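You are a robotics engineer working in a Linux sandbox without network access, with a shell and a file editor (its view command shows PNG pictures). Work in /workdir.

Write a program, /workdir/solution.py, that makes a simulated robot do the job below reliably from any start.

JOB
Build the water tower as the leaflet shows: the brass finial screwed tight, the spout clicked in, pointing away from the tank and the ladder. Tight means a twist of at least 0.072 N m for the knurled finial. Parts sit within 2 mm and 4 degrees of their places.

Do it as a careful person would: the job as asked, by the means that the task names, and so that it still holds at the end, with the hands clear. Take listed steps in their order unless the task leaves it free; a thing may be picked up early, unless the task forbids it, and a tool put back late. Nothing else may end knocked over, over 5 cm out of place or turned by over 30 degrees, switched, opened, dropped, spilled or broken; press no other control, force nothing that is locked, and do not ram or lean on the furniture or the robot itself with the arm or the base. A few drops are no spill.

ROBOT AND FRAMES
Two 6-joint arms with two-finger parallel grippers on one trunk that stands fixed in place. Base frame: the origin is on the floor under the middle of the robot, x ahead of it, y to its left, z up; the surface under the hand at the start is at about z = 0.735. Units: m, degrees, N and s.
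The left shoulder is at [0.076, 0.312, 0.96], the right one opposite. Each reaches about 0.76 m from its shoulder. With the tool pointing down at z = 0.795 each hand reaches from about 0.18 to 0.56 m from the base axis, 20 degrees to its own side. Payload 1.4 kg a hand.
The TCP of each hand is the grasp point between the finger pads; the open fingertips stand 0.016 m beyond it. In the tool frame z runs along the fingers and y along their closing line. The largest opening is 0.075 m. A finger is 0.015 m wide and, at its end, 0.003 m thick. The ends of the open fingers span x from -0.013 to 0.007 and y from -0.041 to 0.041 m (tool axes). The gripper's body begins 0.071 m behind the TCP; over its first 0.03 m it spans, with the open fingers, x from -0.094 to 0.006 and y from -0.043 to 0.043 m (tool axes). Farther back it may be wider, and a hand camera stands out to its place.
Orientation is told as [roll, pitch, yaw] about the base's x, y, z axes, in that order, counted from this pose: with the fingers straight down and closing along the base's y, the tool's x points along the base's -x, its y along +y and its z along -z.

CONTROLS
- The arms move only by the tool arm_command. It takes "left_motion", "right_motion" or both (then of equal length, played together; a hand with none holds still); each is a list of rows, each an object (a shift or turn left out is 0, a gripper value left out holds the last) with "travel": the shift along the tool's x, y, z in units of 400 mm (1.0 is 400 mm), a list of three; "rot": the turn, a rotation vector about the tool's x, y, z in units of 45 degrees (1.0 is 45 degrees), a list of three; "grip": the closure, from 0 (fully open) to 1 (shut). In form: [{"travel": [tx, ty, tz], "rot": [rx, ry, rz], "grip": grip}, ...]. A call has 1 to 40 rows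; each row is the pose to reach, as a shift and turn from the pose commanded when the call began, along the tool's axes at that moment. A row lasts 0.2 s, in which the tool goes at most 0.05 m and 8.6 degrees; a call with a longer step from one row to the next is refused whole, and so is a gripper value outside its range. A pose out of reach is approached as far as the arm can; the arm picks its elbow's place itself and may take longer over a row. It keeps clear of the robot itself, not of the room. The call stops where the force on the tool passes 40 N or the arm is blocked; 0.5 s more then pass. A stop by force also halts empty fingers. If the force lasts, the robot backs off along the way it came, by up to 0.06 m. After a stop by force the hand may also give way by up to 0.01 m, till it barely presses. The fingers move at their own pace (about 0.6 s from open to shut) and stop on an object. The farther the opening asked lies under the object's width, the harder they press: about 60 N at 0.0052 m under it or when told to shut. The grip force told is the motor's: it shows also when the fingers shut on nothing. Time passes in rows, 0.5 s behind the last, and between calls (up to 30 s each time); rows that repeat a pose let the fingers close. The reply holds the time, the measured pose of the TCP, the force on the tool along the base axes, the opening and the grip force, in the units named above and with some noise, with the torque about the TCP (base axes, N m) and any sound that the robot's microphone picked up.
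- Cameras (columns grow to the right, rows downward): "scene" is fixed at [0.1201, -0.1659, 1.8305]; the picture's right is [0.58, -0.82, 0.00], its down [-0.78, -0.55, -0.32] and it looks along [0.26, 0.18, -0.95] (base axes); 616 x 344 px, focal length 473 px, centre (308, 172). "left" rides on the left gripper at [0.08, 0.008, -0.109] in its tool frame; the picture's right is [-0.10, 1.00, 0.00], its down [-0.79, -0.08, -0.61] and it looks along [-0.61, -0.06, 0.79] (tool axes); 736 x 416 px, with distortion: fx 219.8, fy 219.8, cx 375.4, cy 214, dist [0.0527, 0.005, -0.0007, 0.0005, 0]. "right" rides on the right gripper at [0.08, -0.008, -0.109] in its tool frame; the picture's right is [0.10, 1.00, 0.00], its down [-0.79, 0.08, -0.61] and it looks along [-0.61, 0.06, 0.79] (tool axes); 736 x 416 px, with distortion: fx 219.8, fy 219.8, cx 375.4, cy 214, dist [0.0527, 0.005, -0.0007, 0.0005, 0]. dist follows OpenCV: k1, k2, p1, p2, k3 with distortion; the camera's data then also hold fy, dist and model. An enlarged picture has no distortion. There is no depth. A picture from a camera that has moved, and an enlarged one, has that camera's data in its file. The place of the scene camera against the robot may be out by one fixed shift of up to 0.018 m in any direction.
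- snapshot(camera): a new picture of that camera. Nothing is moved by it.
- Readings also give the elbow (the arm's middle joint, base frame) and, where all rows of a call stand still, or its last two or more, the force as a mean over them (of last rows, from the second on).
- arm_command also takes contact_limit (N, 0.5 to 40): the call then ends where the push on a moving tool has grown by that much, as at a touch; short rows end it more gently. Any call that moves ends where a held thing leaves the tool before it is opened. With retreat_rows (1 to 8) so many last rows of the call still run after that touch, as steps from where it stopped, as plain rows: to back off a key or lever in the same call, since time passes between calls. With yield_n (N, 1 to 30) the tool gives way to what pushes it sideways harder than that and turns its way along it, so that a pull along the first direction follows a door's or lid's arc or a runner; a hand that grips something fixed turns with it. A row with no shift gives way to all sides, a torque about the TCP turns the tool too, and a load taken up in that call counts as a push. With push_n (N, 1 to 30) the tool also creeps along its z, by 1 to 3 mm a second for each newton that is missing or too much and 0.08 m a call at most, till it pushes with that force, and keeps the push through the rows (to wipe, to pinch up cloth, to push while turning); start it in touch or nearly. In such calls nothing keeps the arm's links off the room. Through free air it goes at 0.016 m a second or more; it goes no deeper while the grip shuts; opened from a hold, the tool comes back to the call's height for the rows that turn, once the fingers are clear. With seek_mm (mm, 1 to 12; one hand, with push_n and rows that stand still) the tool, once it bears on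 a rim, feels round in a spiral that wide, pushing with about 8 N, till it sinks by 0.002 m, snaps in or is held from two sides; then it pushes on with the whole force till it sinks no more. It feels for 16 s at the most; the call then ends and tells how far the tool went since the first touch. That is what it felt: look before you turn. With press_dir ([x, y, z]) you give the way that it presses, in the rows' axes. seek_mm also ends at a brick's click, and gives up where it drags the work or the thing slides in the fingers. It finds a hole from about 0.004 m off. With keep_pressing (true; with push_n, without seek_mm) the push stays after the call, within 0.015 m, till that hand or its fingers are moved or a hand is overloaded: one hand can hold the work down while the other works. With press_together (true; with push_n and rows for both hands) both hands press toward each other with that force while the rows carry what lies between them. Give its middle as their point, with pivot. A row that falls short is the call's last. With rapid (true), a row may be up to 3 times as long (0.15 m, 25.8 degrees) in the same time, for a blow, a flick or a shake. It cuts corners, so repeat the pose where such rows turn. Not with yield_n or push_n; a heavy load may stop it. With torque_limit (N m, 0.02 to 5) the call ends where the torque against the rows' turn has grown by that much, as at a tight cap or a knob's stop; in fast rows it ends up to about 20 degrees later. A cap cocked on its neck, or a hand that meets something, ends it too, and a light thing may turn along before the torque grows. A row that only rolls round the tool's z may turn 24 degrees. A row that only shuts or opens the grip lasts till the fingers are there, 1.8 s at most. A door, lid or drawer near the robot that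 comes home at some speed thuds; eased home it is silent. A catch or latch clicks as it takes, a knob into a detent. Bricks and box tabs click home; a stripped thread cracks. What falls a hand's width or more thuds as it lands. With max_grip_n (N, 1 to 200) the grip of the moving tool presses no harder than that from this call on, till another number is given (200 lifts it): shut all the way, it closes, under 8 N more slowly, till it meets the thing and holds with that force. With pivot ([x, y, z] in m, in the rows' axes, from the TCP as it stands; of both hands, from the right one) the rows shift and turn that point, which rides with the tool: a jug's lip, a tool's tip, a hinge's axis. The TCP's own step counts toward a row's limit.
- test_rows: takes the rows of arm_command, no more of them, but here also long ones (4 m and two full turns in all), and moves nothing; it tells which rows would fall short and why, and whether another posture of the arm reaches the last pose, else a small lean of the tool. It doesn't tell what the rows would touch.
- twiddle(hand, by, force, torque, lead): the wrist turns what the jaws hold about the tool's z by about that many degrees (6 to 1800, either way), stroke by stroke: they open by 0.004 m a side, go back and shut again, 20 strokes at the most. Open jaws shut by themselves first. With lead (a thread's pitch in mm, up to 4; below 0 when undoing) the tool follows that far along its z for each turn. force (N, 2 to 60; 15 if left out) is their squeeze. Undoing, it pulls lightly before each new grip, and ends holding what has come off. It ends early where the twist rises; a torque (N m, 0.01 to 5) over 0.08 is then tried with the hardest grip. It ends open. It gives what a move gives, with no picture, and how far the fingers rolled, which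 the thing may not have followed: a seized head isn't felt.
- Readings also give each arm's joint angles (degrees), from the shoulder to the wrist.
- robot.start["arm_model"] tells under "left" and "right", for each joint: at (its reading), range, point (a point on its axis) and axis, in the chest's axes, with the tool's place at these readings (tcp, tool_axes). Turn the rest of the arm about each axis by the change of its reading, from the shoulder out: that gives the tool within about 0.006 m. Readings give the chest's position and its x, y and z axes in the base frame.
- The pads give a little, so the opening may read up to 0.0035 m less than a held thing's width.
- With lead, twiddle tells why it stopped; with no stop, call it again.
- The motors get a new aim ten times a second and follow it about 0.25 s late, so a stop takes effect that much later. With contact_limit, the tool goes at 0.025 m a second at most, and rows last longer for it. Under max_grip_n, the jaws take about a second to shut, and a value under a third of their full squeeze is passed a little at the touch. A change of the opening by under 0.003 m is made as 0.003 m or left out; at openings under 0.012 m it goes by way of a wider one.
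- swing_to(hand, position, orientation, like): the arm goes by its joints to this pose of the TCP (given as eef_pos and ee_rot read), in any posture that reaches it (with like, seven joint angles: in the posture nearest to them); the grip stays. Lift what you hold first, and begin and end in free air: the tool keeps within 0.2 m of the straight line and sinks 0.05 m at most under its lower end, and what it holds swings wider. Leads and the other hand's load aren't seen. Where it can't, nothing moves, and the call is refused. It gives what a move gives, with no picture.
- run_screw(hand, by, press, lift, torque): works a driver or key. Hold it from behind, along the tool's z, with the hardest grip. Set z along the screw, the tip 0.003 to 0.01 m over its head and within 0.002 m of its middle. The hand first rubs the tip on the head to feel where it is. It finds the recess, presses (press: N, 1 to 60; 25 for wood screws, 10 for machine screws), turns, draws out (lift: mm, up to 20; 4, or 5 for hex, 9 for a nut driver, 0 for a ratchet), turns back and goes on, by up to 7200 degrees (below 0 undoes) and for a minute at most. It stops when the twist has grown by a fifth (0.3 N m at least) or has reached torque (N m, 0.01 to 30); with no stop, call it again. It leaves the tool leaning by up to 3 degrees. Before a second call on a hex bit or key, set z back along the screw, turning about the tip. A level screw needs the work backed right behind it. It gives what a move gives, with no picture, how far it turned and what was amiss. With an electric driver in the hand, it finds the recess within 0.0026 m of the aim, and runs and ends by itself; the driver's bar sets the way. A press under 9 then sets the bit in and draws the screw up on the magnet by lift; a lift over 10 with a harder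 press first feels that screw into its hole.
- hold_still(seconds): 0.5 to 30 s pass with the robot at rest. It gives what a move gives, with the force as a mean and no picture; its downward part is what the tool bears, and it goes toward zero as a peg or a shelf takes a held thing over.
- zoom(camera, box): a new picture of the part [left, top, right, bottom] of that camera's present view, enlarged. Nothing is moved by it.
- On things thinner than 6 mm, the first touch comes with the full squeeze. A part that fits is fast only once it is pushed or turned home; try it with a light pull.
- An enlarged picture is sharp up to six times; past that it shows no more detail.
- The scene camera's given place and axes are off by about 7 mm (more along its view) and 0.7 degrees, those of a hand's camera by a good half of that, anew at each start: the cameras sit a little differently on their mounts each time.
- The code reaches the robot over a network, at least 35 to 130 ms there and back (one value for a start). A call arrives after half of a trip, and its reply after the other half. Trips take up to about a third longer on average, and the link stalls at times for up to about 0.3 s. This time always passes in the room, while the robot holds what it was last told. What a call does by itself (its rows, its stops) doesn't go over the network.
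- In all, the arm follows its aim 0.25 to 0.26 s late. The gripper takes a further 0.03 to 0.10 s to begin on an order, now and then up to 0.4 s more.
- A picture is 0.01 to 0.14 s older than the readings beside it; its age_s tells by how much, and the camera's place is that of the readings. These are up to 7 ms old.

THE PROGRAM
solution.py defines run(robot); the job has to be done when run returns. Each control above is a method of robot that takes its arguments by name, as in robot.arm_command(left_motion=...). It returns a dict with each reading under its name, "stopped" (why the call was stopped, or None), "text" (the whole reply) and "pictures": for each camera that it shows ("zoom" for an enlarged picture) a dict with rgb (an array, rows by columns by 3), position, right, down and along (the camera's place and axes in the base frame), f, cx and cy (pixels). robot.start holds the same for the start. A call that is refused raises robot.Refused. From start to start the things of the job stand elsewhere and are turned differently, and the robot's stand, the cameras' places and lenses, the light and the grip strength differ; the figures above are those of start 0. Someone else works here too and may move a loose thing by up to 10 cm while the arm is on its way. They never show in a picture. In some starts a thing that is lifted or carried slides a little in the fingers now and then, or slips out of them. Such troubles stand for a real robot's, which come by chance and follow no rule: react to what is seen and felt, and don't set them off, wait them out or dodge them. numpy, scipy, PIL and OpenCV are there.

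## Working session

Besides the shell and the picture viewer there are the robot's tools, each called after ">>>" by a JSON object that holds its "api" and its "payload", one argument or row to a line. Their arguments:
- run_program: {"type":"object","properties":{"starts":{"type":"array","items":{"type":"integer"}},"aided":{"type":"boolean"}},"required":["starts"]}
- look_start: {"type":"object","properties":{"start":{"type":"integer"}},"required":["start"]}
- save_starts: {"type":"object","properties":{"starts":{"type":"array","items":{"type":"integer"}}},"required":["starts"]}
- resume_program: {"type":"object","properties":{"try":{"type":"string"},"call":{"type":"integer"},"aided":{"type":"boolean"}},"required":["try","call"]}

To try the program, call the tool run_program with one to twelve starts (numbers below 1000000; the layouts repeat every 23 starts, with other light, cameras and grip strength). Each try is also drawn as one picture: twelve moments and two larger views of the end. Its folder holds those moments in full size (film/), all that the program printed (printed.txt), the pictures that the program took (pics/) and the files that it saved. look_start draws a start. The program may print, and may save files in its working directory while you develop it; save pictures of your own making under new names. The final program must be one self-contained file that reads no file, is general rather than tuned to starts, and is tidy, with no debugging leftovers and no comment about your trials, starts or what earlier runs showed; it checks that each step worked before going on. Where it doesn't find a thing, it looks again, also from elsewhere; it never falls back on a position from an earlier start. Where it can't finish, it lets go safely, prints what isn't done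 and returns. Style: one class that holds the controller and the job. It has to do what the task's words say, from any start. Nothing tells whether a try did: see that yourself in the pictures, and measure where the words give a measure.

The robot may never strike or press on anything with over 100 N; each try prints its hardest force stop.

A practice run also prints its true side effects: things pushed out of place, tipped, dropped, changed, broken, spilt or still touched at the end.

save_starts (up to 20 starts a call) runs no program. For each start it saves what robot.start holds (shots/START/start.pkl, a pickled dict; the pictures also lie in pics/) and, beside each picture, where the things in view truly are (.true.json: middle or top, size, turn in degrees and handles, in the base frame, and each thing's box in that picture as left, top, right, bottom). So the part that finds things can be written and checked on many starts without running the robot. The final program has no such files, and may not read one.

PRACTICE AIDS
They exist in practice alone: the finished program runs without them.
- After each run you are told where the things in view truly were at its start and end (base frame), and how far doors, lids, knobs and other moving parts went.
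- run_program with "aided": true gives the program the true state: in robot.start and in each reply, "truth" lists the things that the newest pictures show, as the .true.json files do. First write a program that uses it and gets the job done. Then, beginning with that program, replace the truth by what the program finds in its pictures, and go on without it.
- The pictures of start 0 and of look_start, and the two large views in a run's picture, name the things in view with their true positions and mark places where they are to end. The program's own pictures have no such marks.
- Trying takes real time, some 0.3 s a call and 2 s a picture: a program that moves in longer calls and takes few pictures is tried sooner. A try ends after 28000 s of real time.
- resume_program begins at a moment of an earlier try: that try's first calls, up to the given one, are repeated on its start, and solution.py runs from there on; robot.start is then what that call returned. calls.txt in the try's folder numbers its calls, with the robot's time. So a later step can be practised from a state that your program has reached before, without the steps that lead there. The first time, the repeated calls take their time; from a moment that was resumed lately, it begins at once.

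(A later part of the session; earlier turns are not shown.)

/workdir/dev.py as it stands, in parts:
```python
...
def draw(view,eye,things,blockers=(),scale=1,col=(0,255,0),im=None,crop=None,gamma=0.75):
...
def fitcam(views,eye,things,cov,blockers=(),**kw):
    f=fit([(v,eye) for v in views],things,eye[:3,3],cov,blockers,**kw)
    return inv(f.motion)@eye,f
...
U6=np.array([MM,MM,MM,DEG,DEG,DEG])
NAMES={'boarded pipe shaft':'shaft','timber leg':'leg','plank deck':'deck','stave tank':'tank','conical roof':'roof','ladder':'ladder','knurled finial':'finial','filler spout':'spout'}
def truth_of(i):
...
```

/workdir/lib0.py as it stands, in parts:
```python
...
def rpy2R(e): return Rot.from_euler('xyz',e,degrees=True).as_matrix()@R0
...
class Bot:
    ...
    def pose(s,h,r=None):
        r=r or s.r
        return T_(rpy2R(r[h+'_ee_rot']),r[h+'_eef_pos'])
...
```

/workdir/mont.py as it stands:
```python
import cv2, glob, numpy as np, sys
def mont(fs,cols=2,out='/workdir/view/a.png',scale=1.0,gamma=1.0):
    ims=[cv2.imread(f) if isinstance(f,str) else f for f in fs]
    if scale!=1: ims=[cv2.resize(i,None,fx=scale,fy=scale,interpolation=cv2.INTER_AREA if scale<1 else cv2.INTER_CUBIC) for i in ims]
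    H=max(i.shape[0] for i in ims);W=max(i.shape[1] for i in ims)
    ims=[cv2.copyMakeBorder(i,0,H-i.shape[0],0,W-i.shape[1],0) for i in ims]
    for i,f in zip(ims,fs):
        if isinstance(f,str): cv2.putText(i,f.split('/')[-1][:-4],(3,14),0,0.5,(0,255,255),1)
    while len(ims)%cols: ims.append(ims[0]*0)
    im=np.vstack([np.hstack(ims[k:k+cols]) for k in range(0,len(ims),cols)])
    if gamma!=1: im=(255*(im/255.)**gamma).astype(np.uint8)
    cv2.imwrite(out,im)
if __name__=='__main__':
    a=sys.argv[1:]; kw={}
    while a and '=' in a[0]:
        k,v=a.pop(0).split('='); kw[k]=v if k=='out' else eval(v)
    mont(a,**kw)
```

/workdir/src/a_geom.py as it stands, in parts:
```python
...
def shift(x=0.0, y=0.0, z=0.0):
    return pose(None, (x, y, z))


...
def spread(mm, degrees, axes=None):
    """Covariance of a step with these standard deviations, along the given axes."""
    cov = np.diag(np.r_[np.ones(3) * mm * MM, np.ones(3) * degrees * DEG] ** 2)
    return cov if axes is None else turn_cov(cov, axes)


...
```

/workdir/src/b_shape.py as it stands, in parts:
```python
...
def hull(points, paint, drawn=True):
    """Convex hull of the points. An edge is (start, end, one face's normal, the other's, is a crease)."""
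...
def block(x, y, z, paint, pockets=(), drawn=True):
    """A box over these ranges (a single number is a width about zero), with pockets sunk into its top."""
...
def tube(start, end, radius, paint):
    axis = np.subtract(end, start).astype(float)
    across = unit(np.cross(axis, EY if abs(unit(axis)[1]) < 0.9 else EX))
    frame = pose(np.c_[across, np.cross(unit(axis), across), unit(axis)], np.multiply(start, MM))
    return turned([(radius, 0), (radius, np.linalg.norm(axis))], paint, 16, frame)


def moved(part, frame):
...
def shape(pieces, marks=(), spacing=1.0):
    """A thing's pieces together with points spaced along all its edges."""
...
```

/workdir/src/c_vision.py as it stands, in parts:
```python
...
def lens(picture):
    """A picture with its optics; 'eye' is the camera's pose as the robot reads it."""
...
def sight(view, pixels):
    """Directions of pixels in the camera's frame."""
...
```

View /workdir/view/a.png

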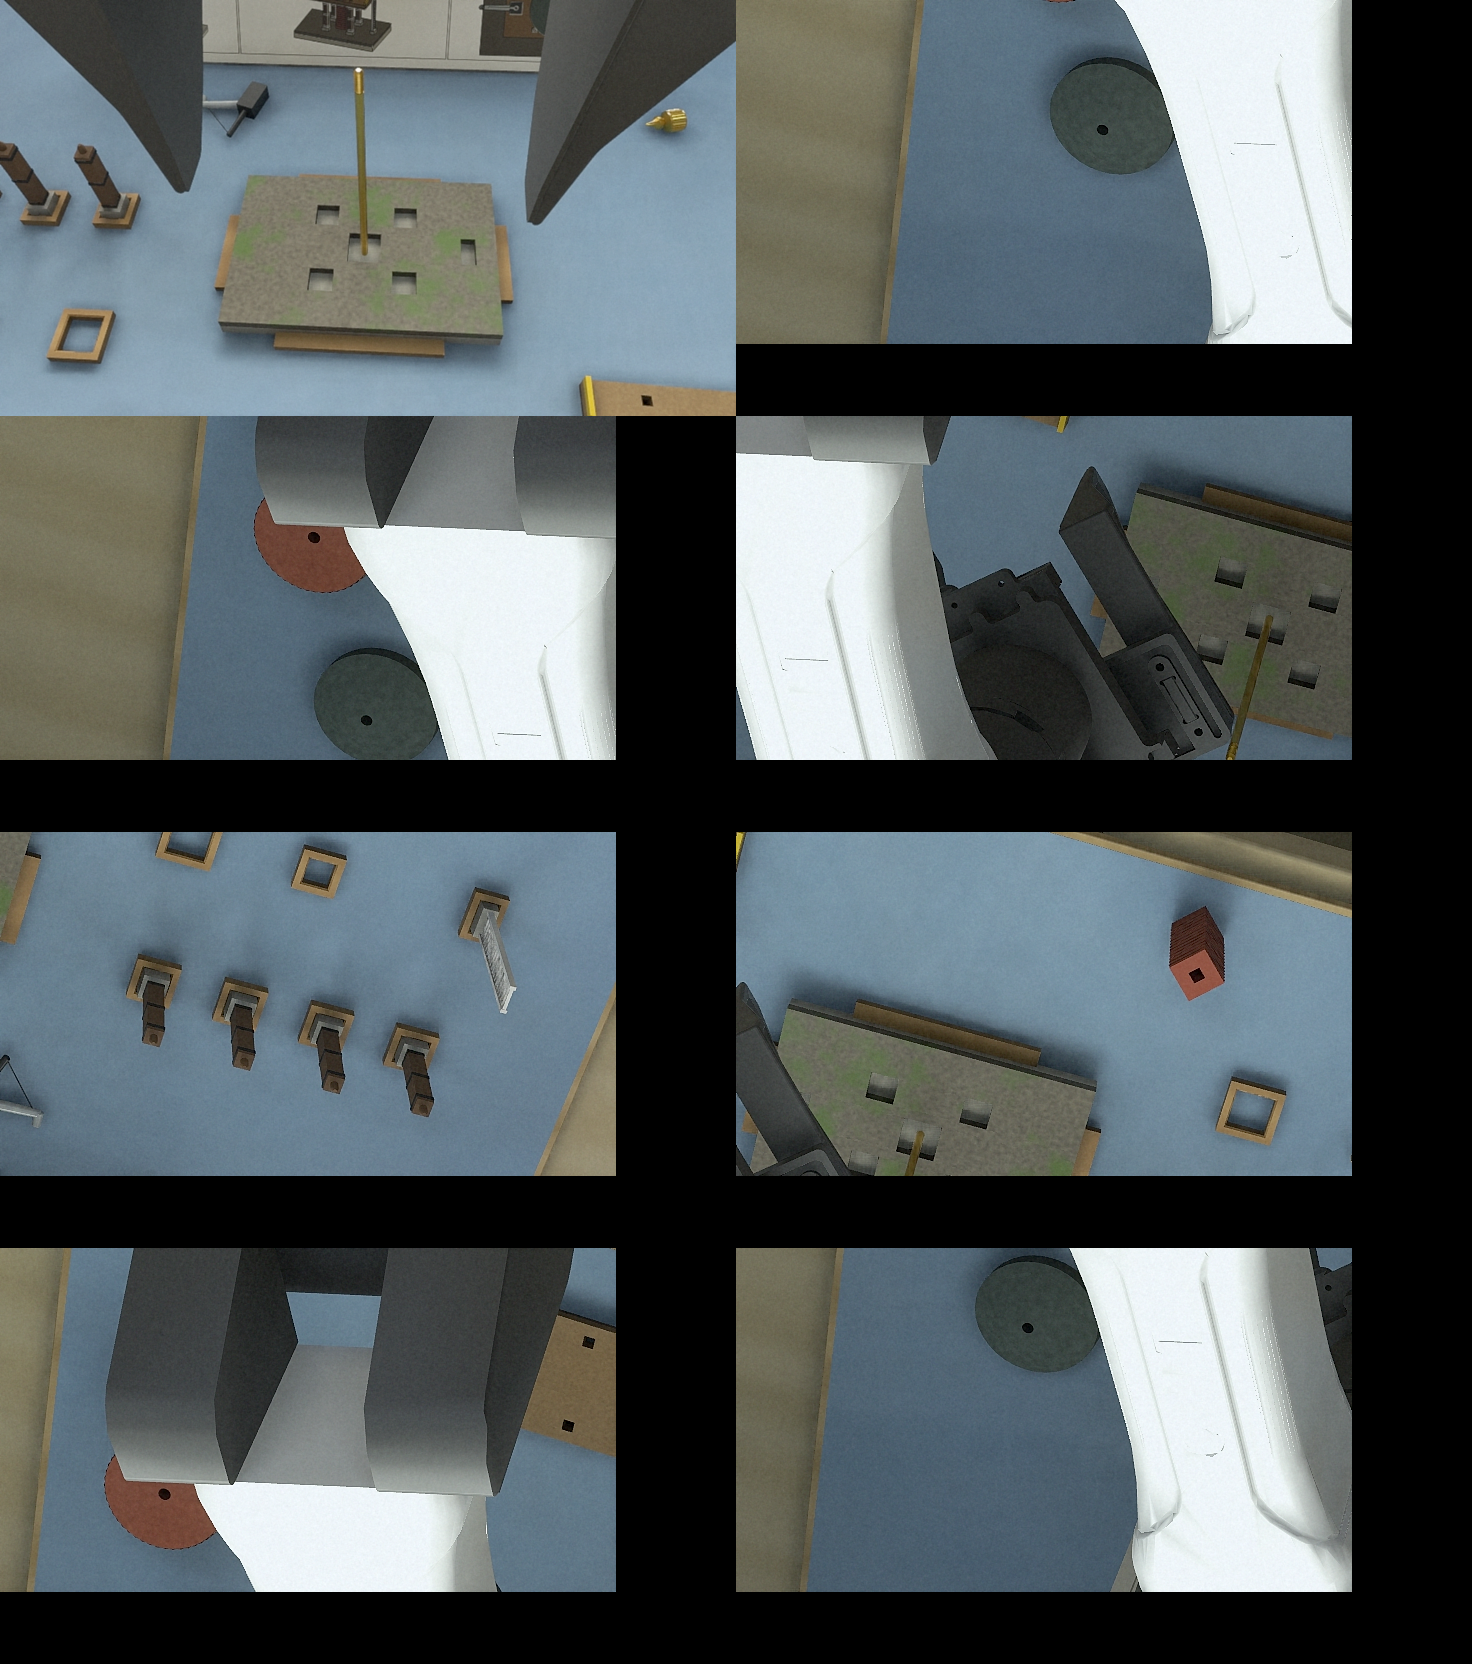

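View /workdir/view/b.png

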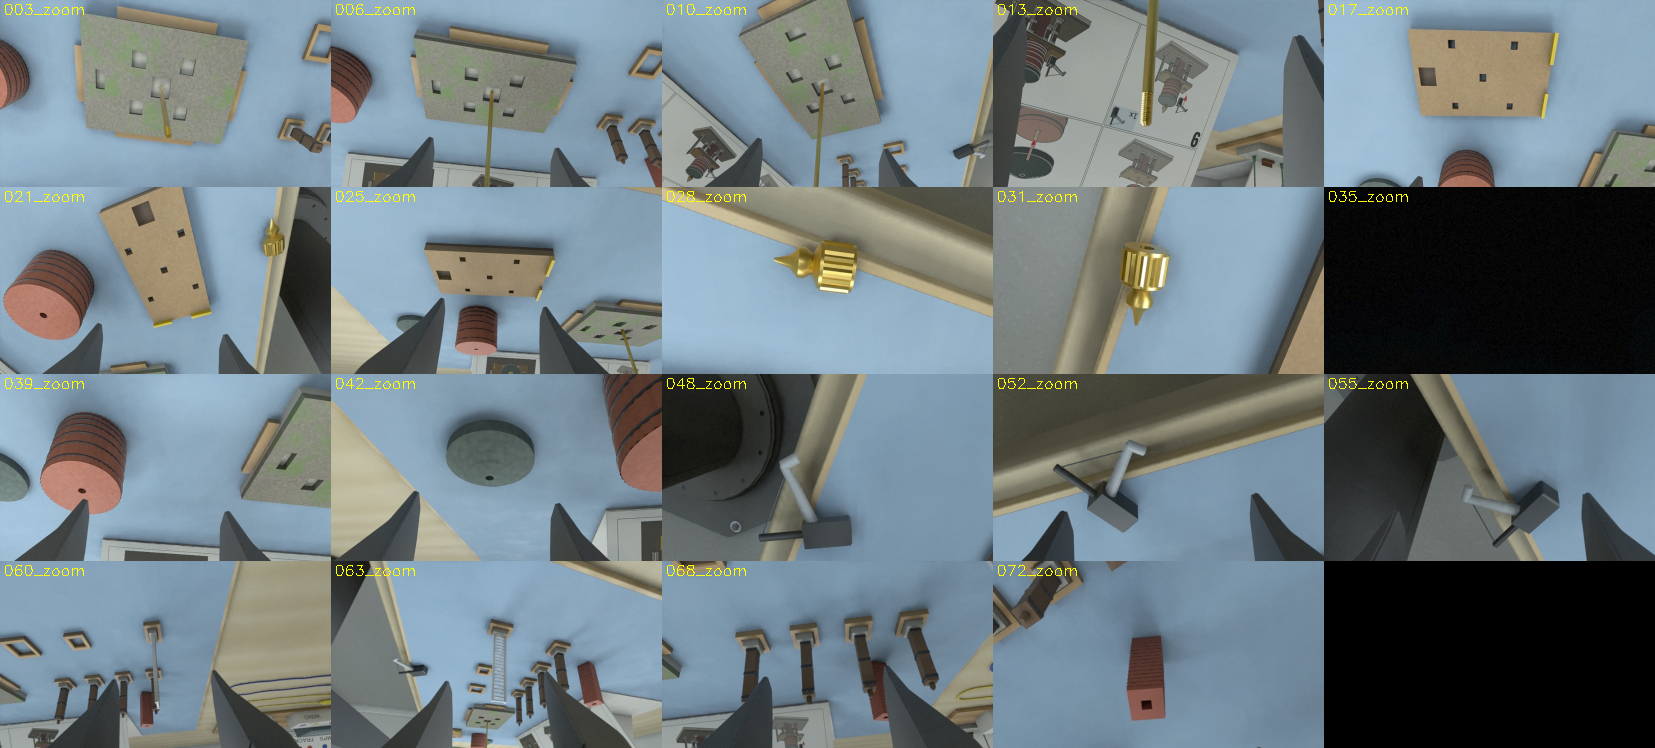

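```bash
cd /workdir; cat > t12.py <<'E'
from dev import *
from lib0 import rpy2R
D=pickle.load(open('runs/006_start0/log.pkl','rb')); L=D['log']; st=D['start']
print(pickle.load(open('cal0.pkl','rb')).__class__, pickle.load(open('cal1.pkl','rb')).__class__)
c1=pickle.load(open('cal1.pkl','rb'))
print(c1.keys() if isinstance(c1,dict) else len(c1))
ims=[]
for e in L:
    if e['tag']=='other': ims.append((255*(e['pic']['rgb'][::-1,::-1,::-1]/255.)**0.6).astype(np.uint8))
mont(ims,cols=2)
E
python3 t12.py; cat t10.py | head -50
```

```text
<class 'tuple'> <class 'tuple'>
2
from dev import *
import collections
W=[(BASE,np.eye(4)),(FITTINGS,np.eye(4)),(BOARD,np.eye(4))]
col=collections.defaultdict(list); EYES={}
for i in range(26):
    s=pickle.load(open(f'shots/{i}/start.pkl','rb')); O,T=truth_of(i)
    legs=[(SHAPES['leg'],shift(x*MM,y*MM)) for x,y in LEG_HOLDERS]+[(SHAPES['ladder'],shift(-0.055,0.3))]
    for c in('scene','right','left'):
        v=lens(s['pictures'][c]); e0=shift(*-O)@v.eye
        e,f=fitcam([v],e0,W+legs,spread(12,0.7) if c=='scene' else spread(12,3),[(LEAFLET,np.eye(4),0.0)])
        EYES[i,c]=e,f.share
        if c=='scene': print(i,round(f.share,2),gap(e0,e)/U6,end=' ')
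        if f.share<0.5: continue
        px=lambda P:project(v,carry(inv(e),np.array(P)))
        g=np.array([(x,y,0) for x in np.arange(-0.15,0.14,0.02) for y in np.arange(-0.36,0.37,0.02)]); u=px(g); u=u[in_picture(v,u,3)]
        C=sample(v.image,u[None])[0]; C=C[(C[:,2]>1.15*C[:,0])]; bl=np.median(C,0); col['board'].append(bl)
        if c=='scene': print(bl.round(0))
        def put(n,P):
            u=px([P])
            if in_picture(v,u,3)[0]: col[n].append(sample(v.image,u[None])[0,0]/bl)
        put('table',(-0.05,0.42,-0.009)); put('table',(0.0,-0.42,-0.009)); put('turf',(0,0.05,0.014))
        for n,p,yaw,tl in T:
            d=rot([0,0,yaw*DEG])
            if n=='deck': put('tan',p+d@[0.012,0.008,0.002])
            if n=='tank': put('redtop',p+[0.012,0,0.025])
            if n=='shaft': put('shaft',p)
            if n=='roof': put('green',p+[0.014,0,0.003])
            if n=='finial': put('brass',p)
            if n=='spout': put('black',p+d@[0.0155,0.010,0.003])
pickle.dump(EYES,open('eyes0.pkl','wb'))
print({c:[round(EYES[i,c][1],1) for i in range(26)] for c in('left','right')})
for n,c in col.items():
    c=np.log(np.array(c)+1e-3); f=np.c_[c[:,0]-c[:,1],c[:,2]-c[:,1],c[:,1]]
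    print(n,len(c),'a',np.percentile(f[:,0],[5,20,50,80,95]).round(2),'b',np.percentile(f[:,1],[5,20,50,80,95]).round(2),'L',np.percentile(f[:,2],[5,20,50,80,95]).round(2))
```

View /workdir/view/a.png

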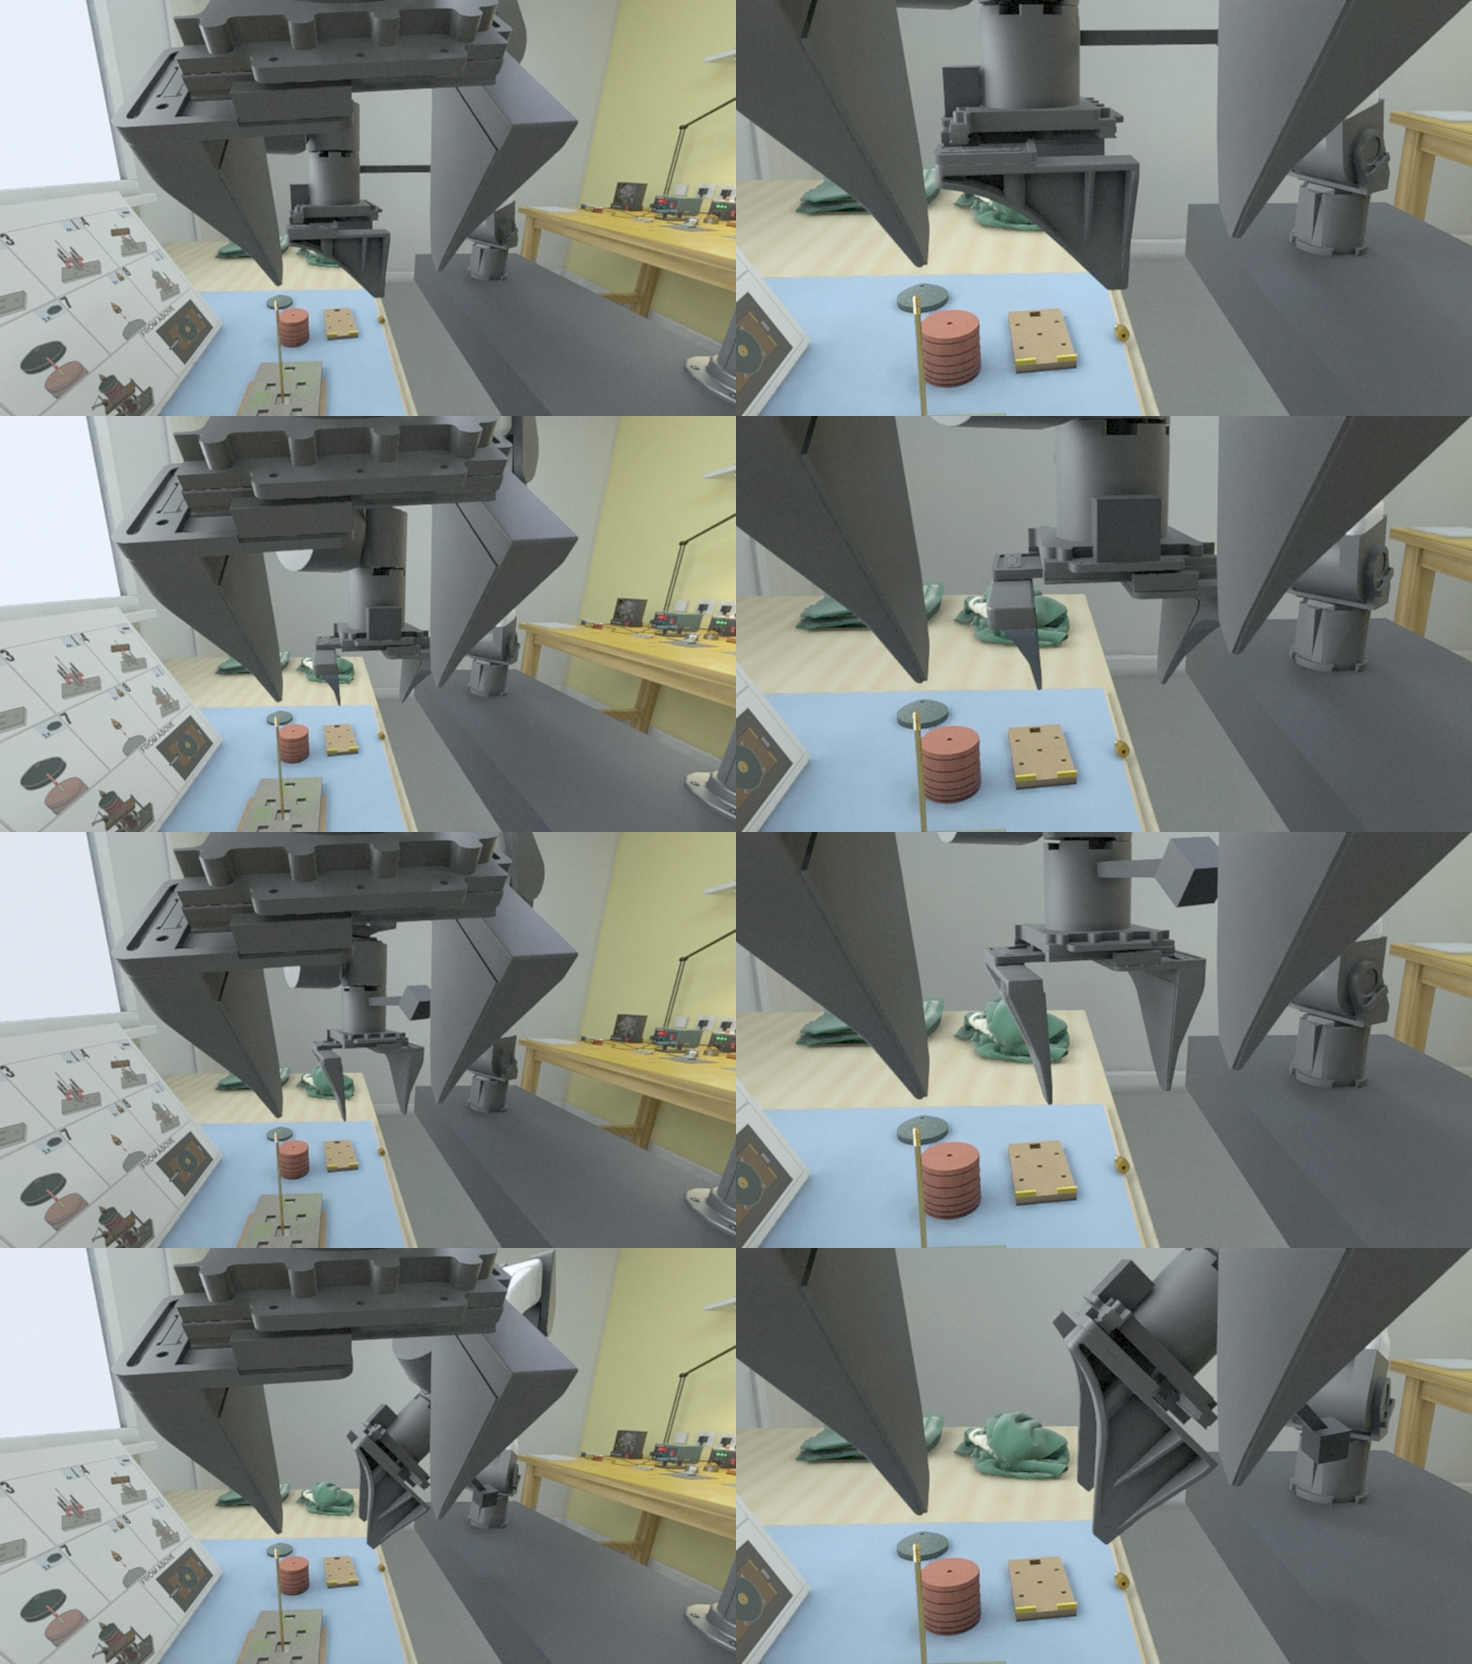

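```bash
cd /workdir; cat > t12.py <<'E'
from dev import *
from lib0 import rpy2R
D=pickle.load(open('runs/006_start0/log.pkl','rb')); L=D['log']; st=D['start']
O=np.array([0.415,-0.12,0.744])
W=[(BASE,np.eye(4)),(FITTINGS,np.eye(4)),(BOARD,np.eye(4))]
o=[e for e in L if e['tag']=='other']
v=lens(o[0]['pic']); e0=shift(*-O)@v.eye
eye,f=fitcam([v],e0,W,spread(12,3)); print(f.share,gap(e0,eye)/U6)
HULL=shape([block((-94,6),90,(-97,-68),'x'),block((-92,-70),30,(-118,-97),'x')]+tube((-44.6,0,-97),(-44.6,0,-205),30,'x')+[moved(block(25,25,25,'x'),pose(rot([0,-38*DEG,0]),(0.08+0.0077,-0.008,-0.109-0.01))),hull([(x,y,z) for x,zz in((-15,-132),(80,-132)) for y in(-4,4) for z in (zz-4,zz+4)],'x')])
ims=[]
for e in o[1::2]:
    v=lens(e['pic']); T=shift(*-O)@pose(rpy2R(e['r']['right_ee_rot']),e['r']['right_eef_pos'])
    th=[(FINGERS[s],T@shift(y=s*0.0375)) for s in(-1,1)]+[(HULL,T)]
    g=fit([(v,eye)],th[:2],T[:3,3],spread(10,3))
    print(g.share,g.step/U6)
    th=[(b,g.motion@p) for b,p in th]
    ims.append(draw(v,eye,th,gamma=0.6)[::-1,::-1])
mont(ims,cols=2)
# pedestal edge
v=lens(o[1]['pic'])
for z in (0.86,0.88,0.893):
  out=[]
  for u in [(1188-736,205),(1186-736,270),(1270-736,415),(1470-736,245),(1333-736,250)]:
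    d=eye[:3,:3]@sight(v,np.array([735-u[0],415-u[1]]))[0]; p=eye[:3,3]+O
    out.append((p+d*(z-p[2])/d[2]).round(3))
  print(z,out)
print(st['arm_model']['right'])
E
python3 t12.py
```

```text
0.5825 [-33.319  12.413  18.228   3.65    1.773   4.54 ]
0.6875 [-11.385  -1.054   4.217   0.147   0.434   2.105]
0.0 [0. 0. 0. 0. 0. 0.]
0.8679245283018868 [-13.513   4.194  11.504   0.013  -0.3     5.415]
0.7121212121212122 [-18.112   8.971 -13.906  -0.058  -0.757  -4.057]
0.86 [array([ 0.176, -0.425,  0.86 ]), array([ 0.211, -0.251,  0.86 ]), array([ 0.199, -0.06 ,  0.86 ]), array([-0.063, -0.29 ,  0.86 ]), array([ 0.067, -0.286,  0.86 ])]
0.88 [array([ 0.188, -0.368,  0.88 ]), array([ 0.219, -0.209,  0.88 ]), array([ 0.208, -0.036,  0.88 ]), array([-0.03 , -0.245,  0.88 ]), array([ 0.088, -0.241,  0.88 ])]
0.893 [array([ 0.195, -0.33 ,  0.893]), array([ 0.225, -0.181,  0.893]), array([ 0.215, -0.02 ,  0.893]), array([-0.009, -0.215,  0.893]), array([ 0.102, -0.212,  0.893])]
{'at': [33.21, 19.56, 0.0, 85.43, 74.78, 89.58, 32.95], 'range': [[-148.0, 173.0], [-88.0, 118.0], [0.0, 0.0], [2.0, 175.0], [-88.0, 88.0], [2.0, 178.0], [-118.0, 118.0]], 'point': [[0.06, -0.3, -0.0409], [0.0767, -0.289, 0.0], [0.0767, -0.289, 0.0], [0.1507, -0.2406, 0.2488], [0.3617, -0.1025, 0.2434], [0.395, -0.0807, 0.1695], [0.3619, -0.1021, 0.1341]], 'axis': [[0.0, 0.0, 1.0], [-0.5476, 0.8367, 0.0], [0.0, 0.0, 0.0], [-0.5476, 0.8367, 0.0], [-0.5476, 0.8367, 0.0], [-0.8367, -0.5476, -0.0041], [-0.0005, 0.0083, -1.0]], 'slides': [False, False, False, False, False, False, False], 'tcp': [0.3179, -0.1012, 0.0031], 'tool_axes': [[-1.0, -0.0045, 0.0005], [-0.0045, 1.0, 0.0083], [-0.0005, 0.0083, -1.0]]}
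```

View /workdir/view/a.png

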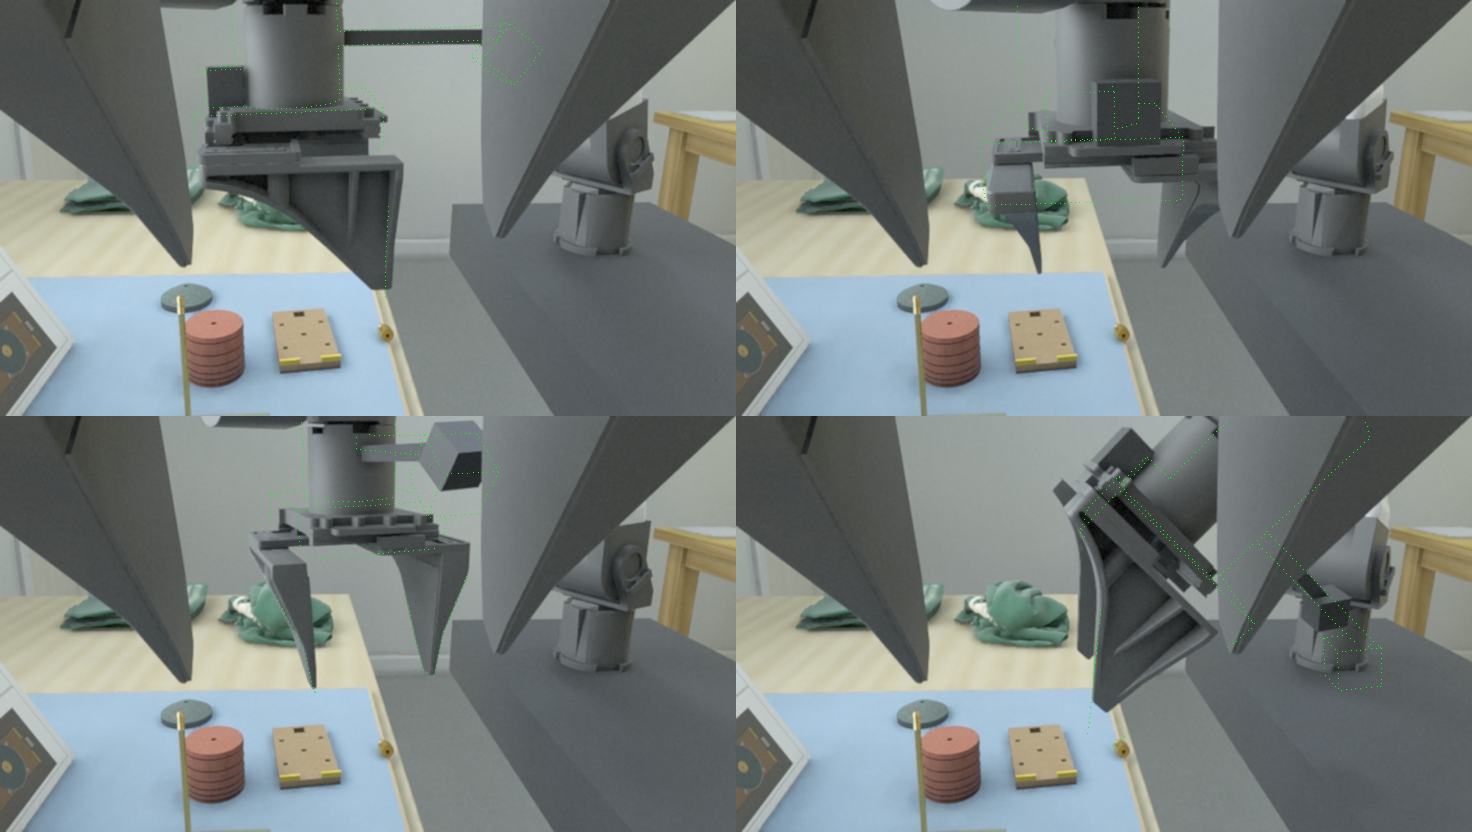

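```bash
cd /workdir; cat > t13.py <<'E'
from dev import *
for i in range(23):
    O,parts=truth_of(i)
    s=pickle.load(open(f'shots/{i}/start.pkl','rb'))
    t={}
    for c in ('scene','left','right'):
        for th in json.load(open(f'/workdir/shots/{i}/pics/000_{c}.true.json'))['things']:
            if th['name'] not in NAMES: t[th['name']]=th
    out=[]
    for n,th in t.items():
        if n in('tower base','blue project board'): continue
        c=(np.array(th['centre'])-O)*1000; top=(th.get('top_z') or th.get('foot_top_z',[0,0])[1])-0.744
        if n=='water tower leaflet': out.insert(0,f"L({c[0]:.0f},{c[1]:.0f},{th['yaw']})"); continue
        if abs(c[1])<700 and c[0]<400: out.append(f"{n[:14]}({c[0]:.0f},{c[1]:.0f},h{top*1000:.0f})")
    print(i,np.round(s['left_eef_pos'],2),np.round(s['right_eef_pos'],2),np.round(s['chest position'],2),' '.join(out))
E
python3 t13.py
```

```text
0 [0.25 0.47 0.96] [ 0.32 -0.1   0.96] [-0.    0.    0.96] L(252,0,-90.0) blue plug(105,694,h2) blue lead(125,541,h-3)
1 [0.28 0.18 1.02] [ 0.27 -0.06  0.99] [0.   0.   0.96] 
2 [0.27 0.45 0.96] [ 0.25 -0.48  0.96] [-0.    0.    0.96] blue lead(125,542,h-3) green club t-s(-31,-660,h79) blue plug(105,695,h2)
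3 [0.32 0.23 0.96] [ 0.29 -0.41  0.96] [0.   0.   0.96] green club t-s(-31,-660,h79)
4 [0.27 0.46 0.98] [ 0.35 -0.17  0.96] [-0.    0.    0.96] L(252,0,-90.0) blue plug(105,694,h2) blue lead(125,541,h-3)
5 [0.32 0.23 1.  ] [ 0.29 -0.41  0.96] [-0.   -0.    0.96] green club t-s(-31,-660,h79) blue lead(125,541,h-3)
6 [0.23 0.49 1.03] [ 0.28 -0.43  0.96] [ 0.   -0.    0.96] green club t-s(-31,-660,h79)
7 [0.31 0.25 1.  ] [ 0.27 -0.04  0.96] [ 0.   -0.    0.96] L(252,-0,-90.0) blue lead(125,541,h-3)
8 [0.33 0.21 0.96] [ 0.28 -0.43  0.96] [-0.   -0.    0.96] green club t-s(-32,-660,h79)
9 [0.24 0.48 1.02] [ 0.27 -0.44  0.96] [ 0.   -0.    0.96] green club t-s(-32,-660,h79)
10 [0.26 0.47 0.98] [ 0.3  -0.15  1.  ] [0.   0.   0.96] blue plug(145,694,h2) blue lead(125,541,h-3)
11 [0.37 0.21 0.96] [ 0.27 -0.45  0.96] [ 0.   -0.    0.96] blue lead(125,542,h-3) green club t-s(-31,-660,h79)
12 [0.25 0.47 0.96] [ 0.31 -0.12  0.96] [-0.    0.    0.96] L(252,0,-90.0) blue plug(105,694,h2) blue lead(125,541,h-3)
13 [0.24 0.48 1.01] [ 0.31 -0.12  0.96] [0.   0.   0.96] L(252,-0,-90.0) blue lead(125,541,h-3)
14 [0.23 0.49 0.96] [ 0.27 -0.05  1.01] [ 0.   -0.    0.96] blue lead(125,541,h-3) blue plug(105,694,h2)
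15 [0.23 0.49 1.03] [ 0.28 -0.43  0.96] [-0.    0.    0.96] green club t-s(-31,-660,h79)
16 [0.29 0.17 1.03] [ 0.25 -0.11  1.02] [-0.    0.    0.96] 
17 [0.26 0.46 0.99] [ 0.31 -0.13  0.96] [0.   0.   0.96] 
18 [0.3  0.29 0.96] [ 0.3  -0.4   0.96] [-0.   -0.    0.96] green club t-s(-31,-660,h79) blue lead(125,541,h-3)
19 [0.27 0.44 0.96] [ 0.31 -0.13  0.96] [-0.   -0.    0.96] L(252,0,-90.0) blue lead(125,541,h-3) blue plug(105,695,h2)
20 [0.3  0.14 0.96] [ 0.26 -0.1   1.02] [-0.   -0.    0.96] L(252,0,-90.0) blue lead(125,541,h-3)
21 [0.26 0.46 0.96] [ 0.31 -0.12  0.96] [0.   0.   0.96] L(252,-0,-90.0) blue lead(125,541,h-3) blue plug(105,695,h2)
22 [0.34 0.2  0.96] [ 0.27 -0.07  1.02] [ 0.   -0.    0.96] blue lead(125,541,h-3)
```

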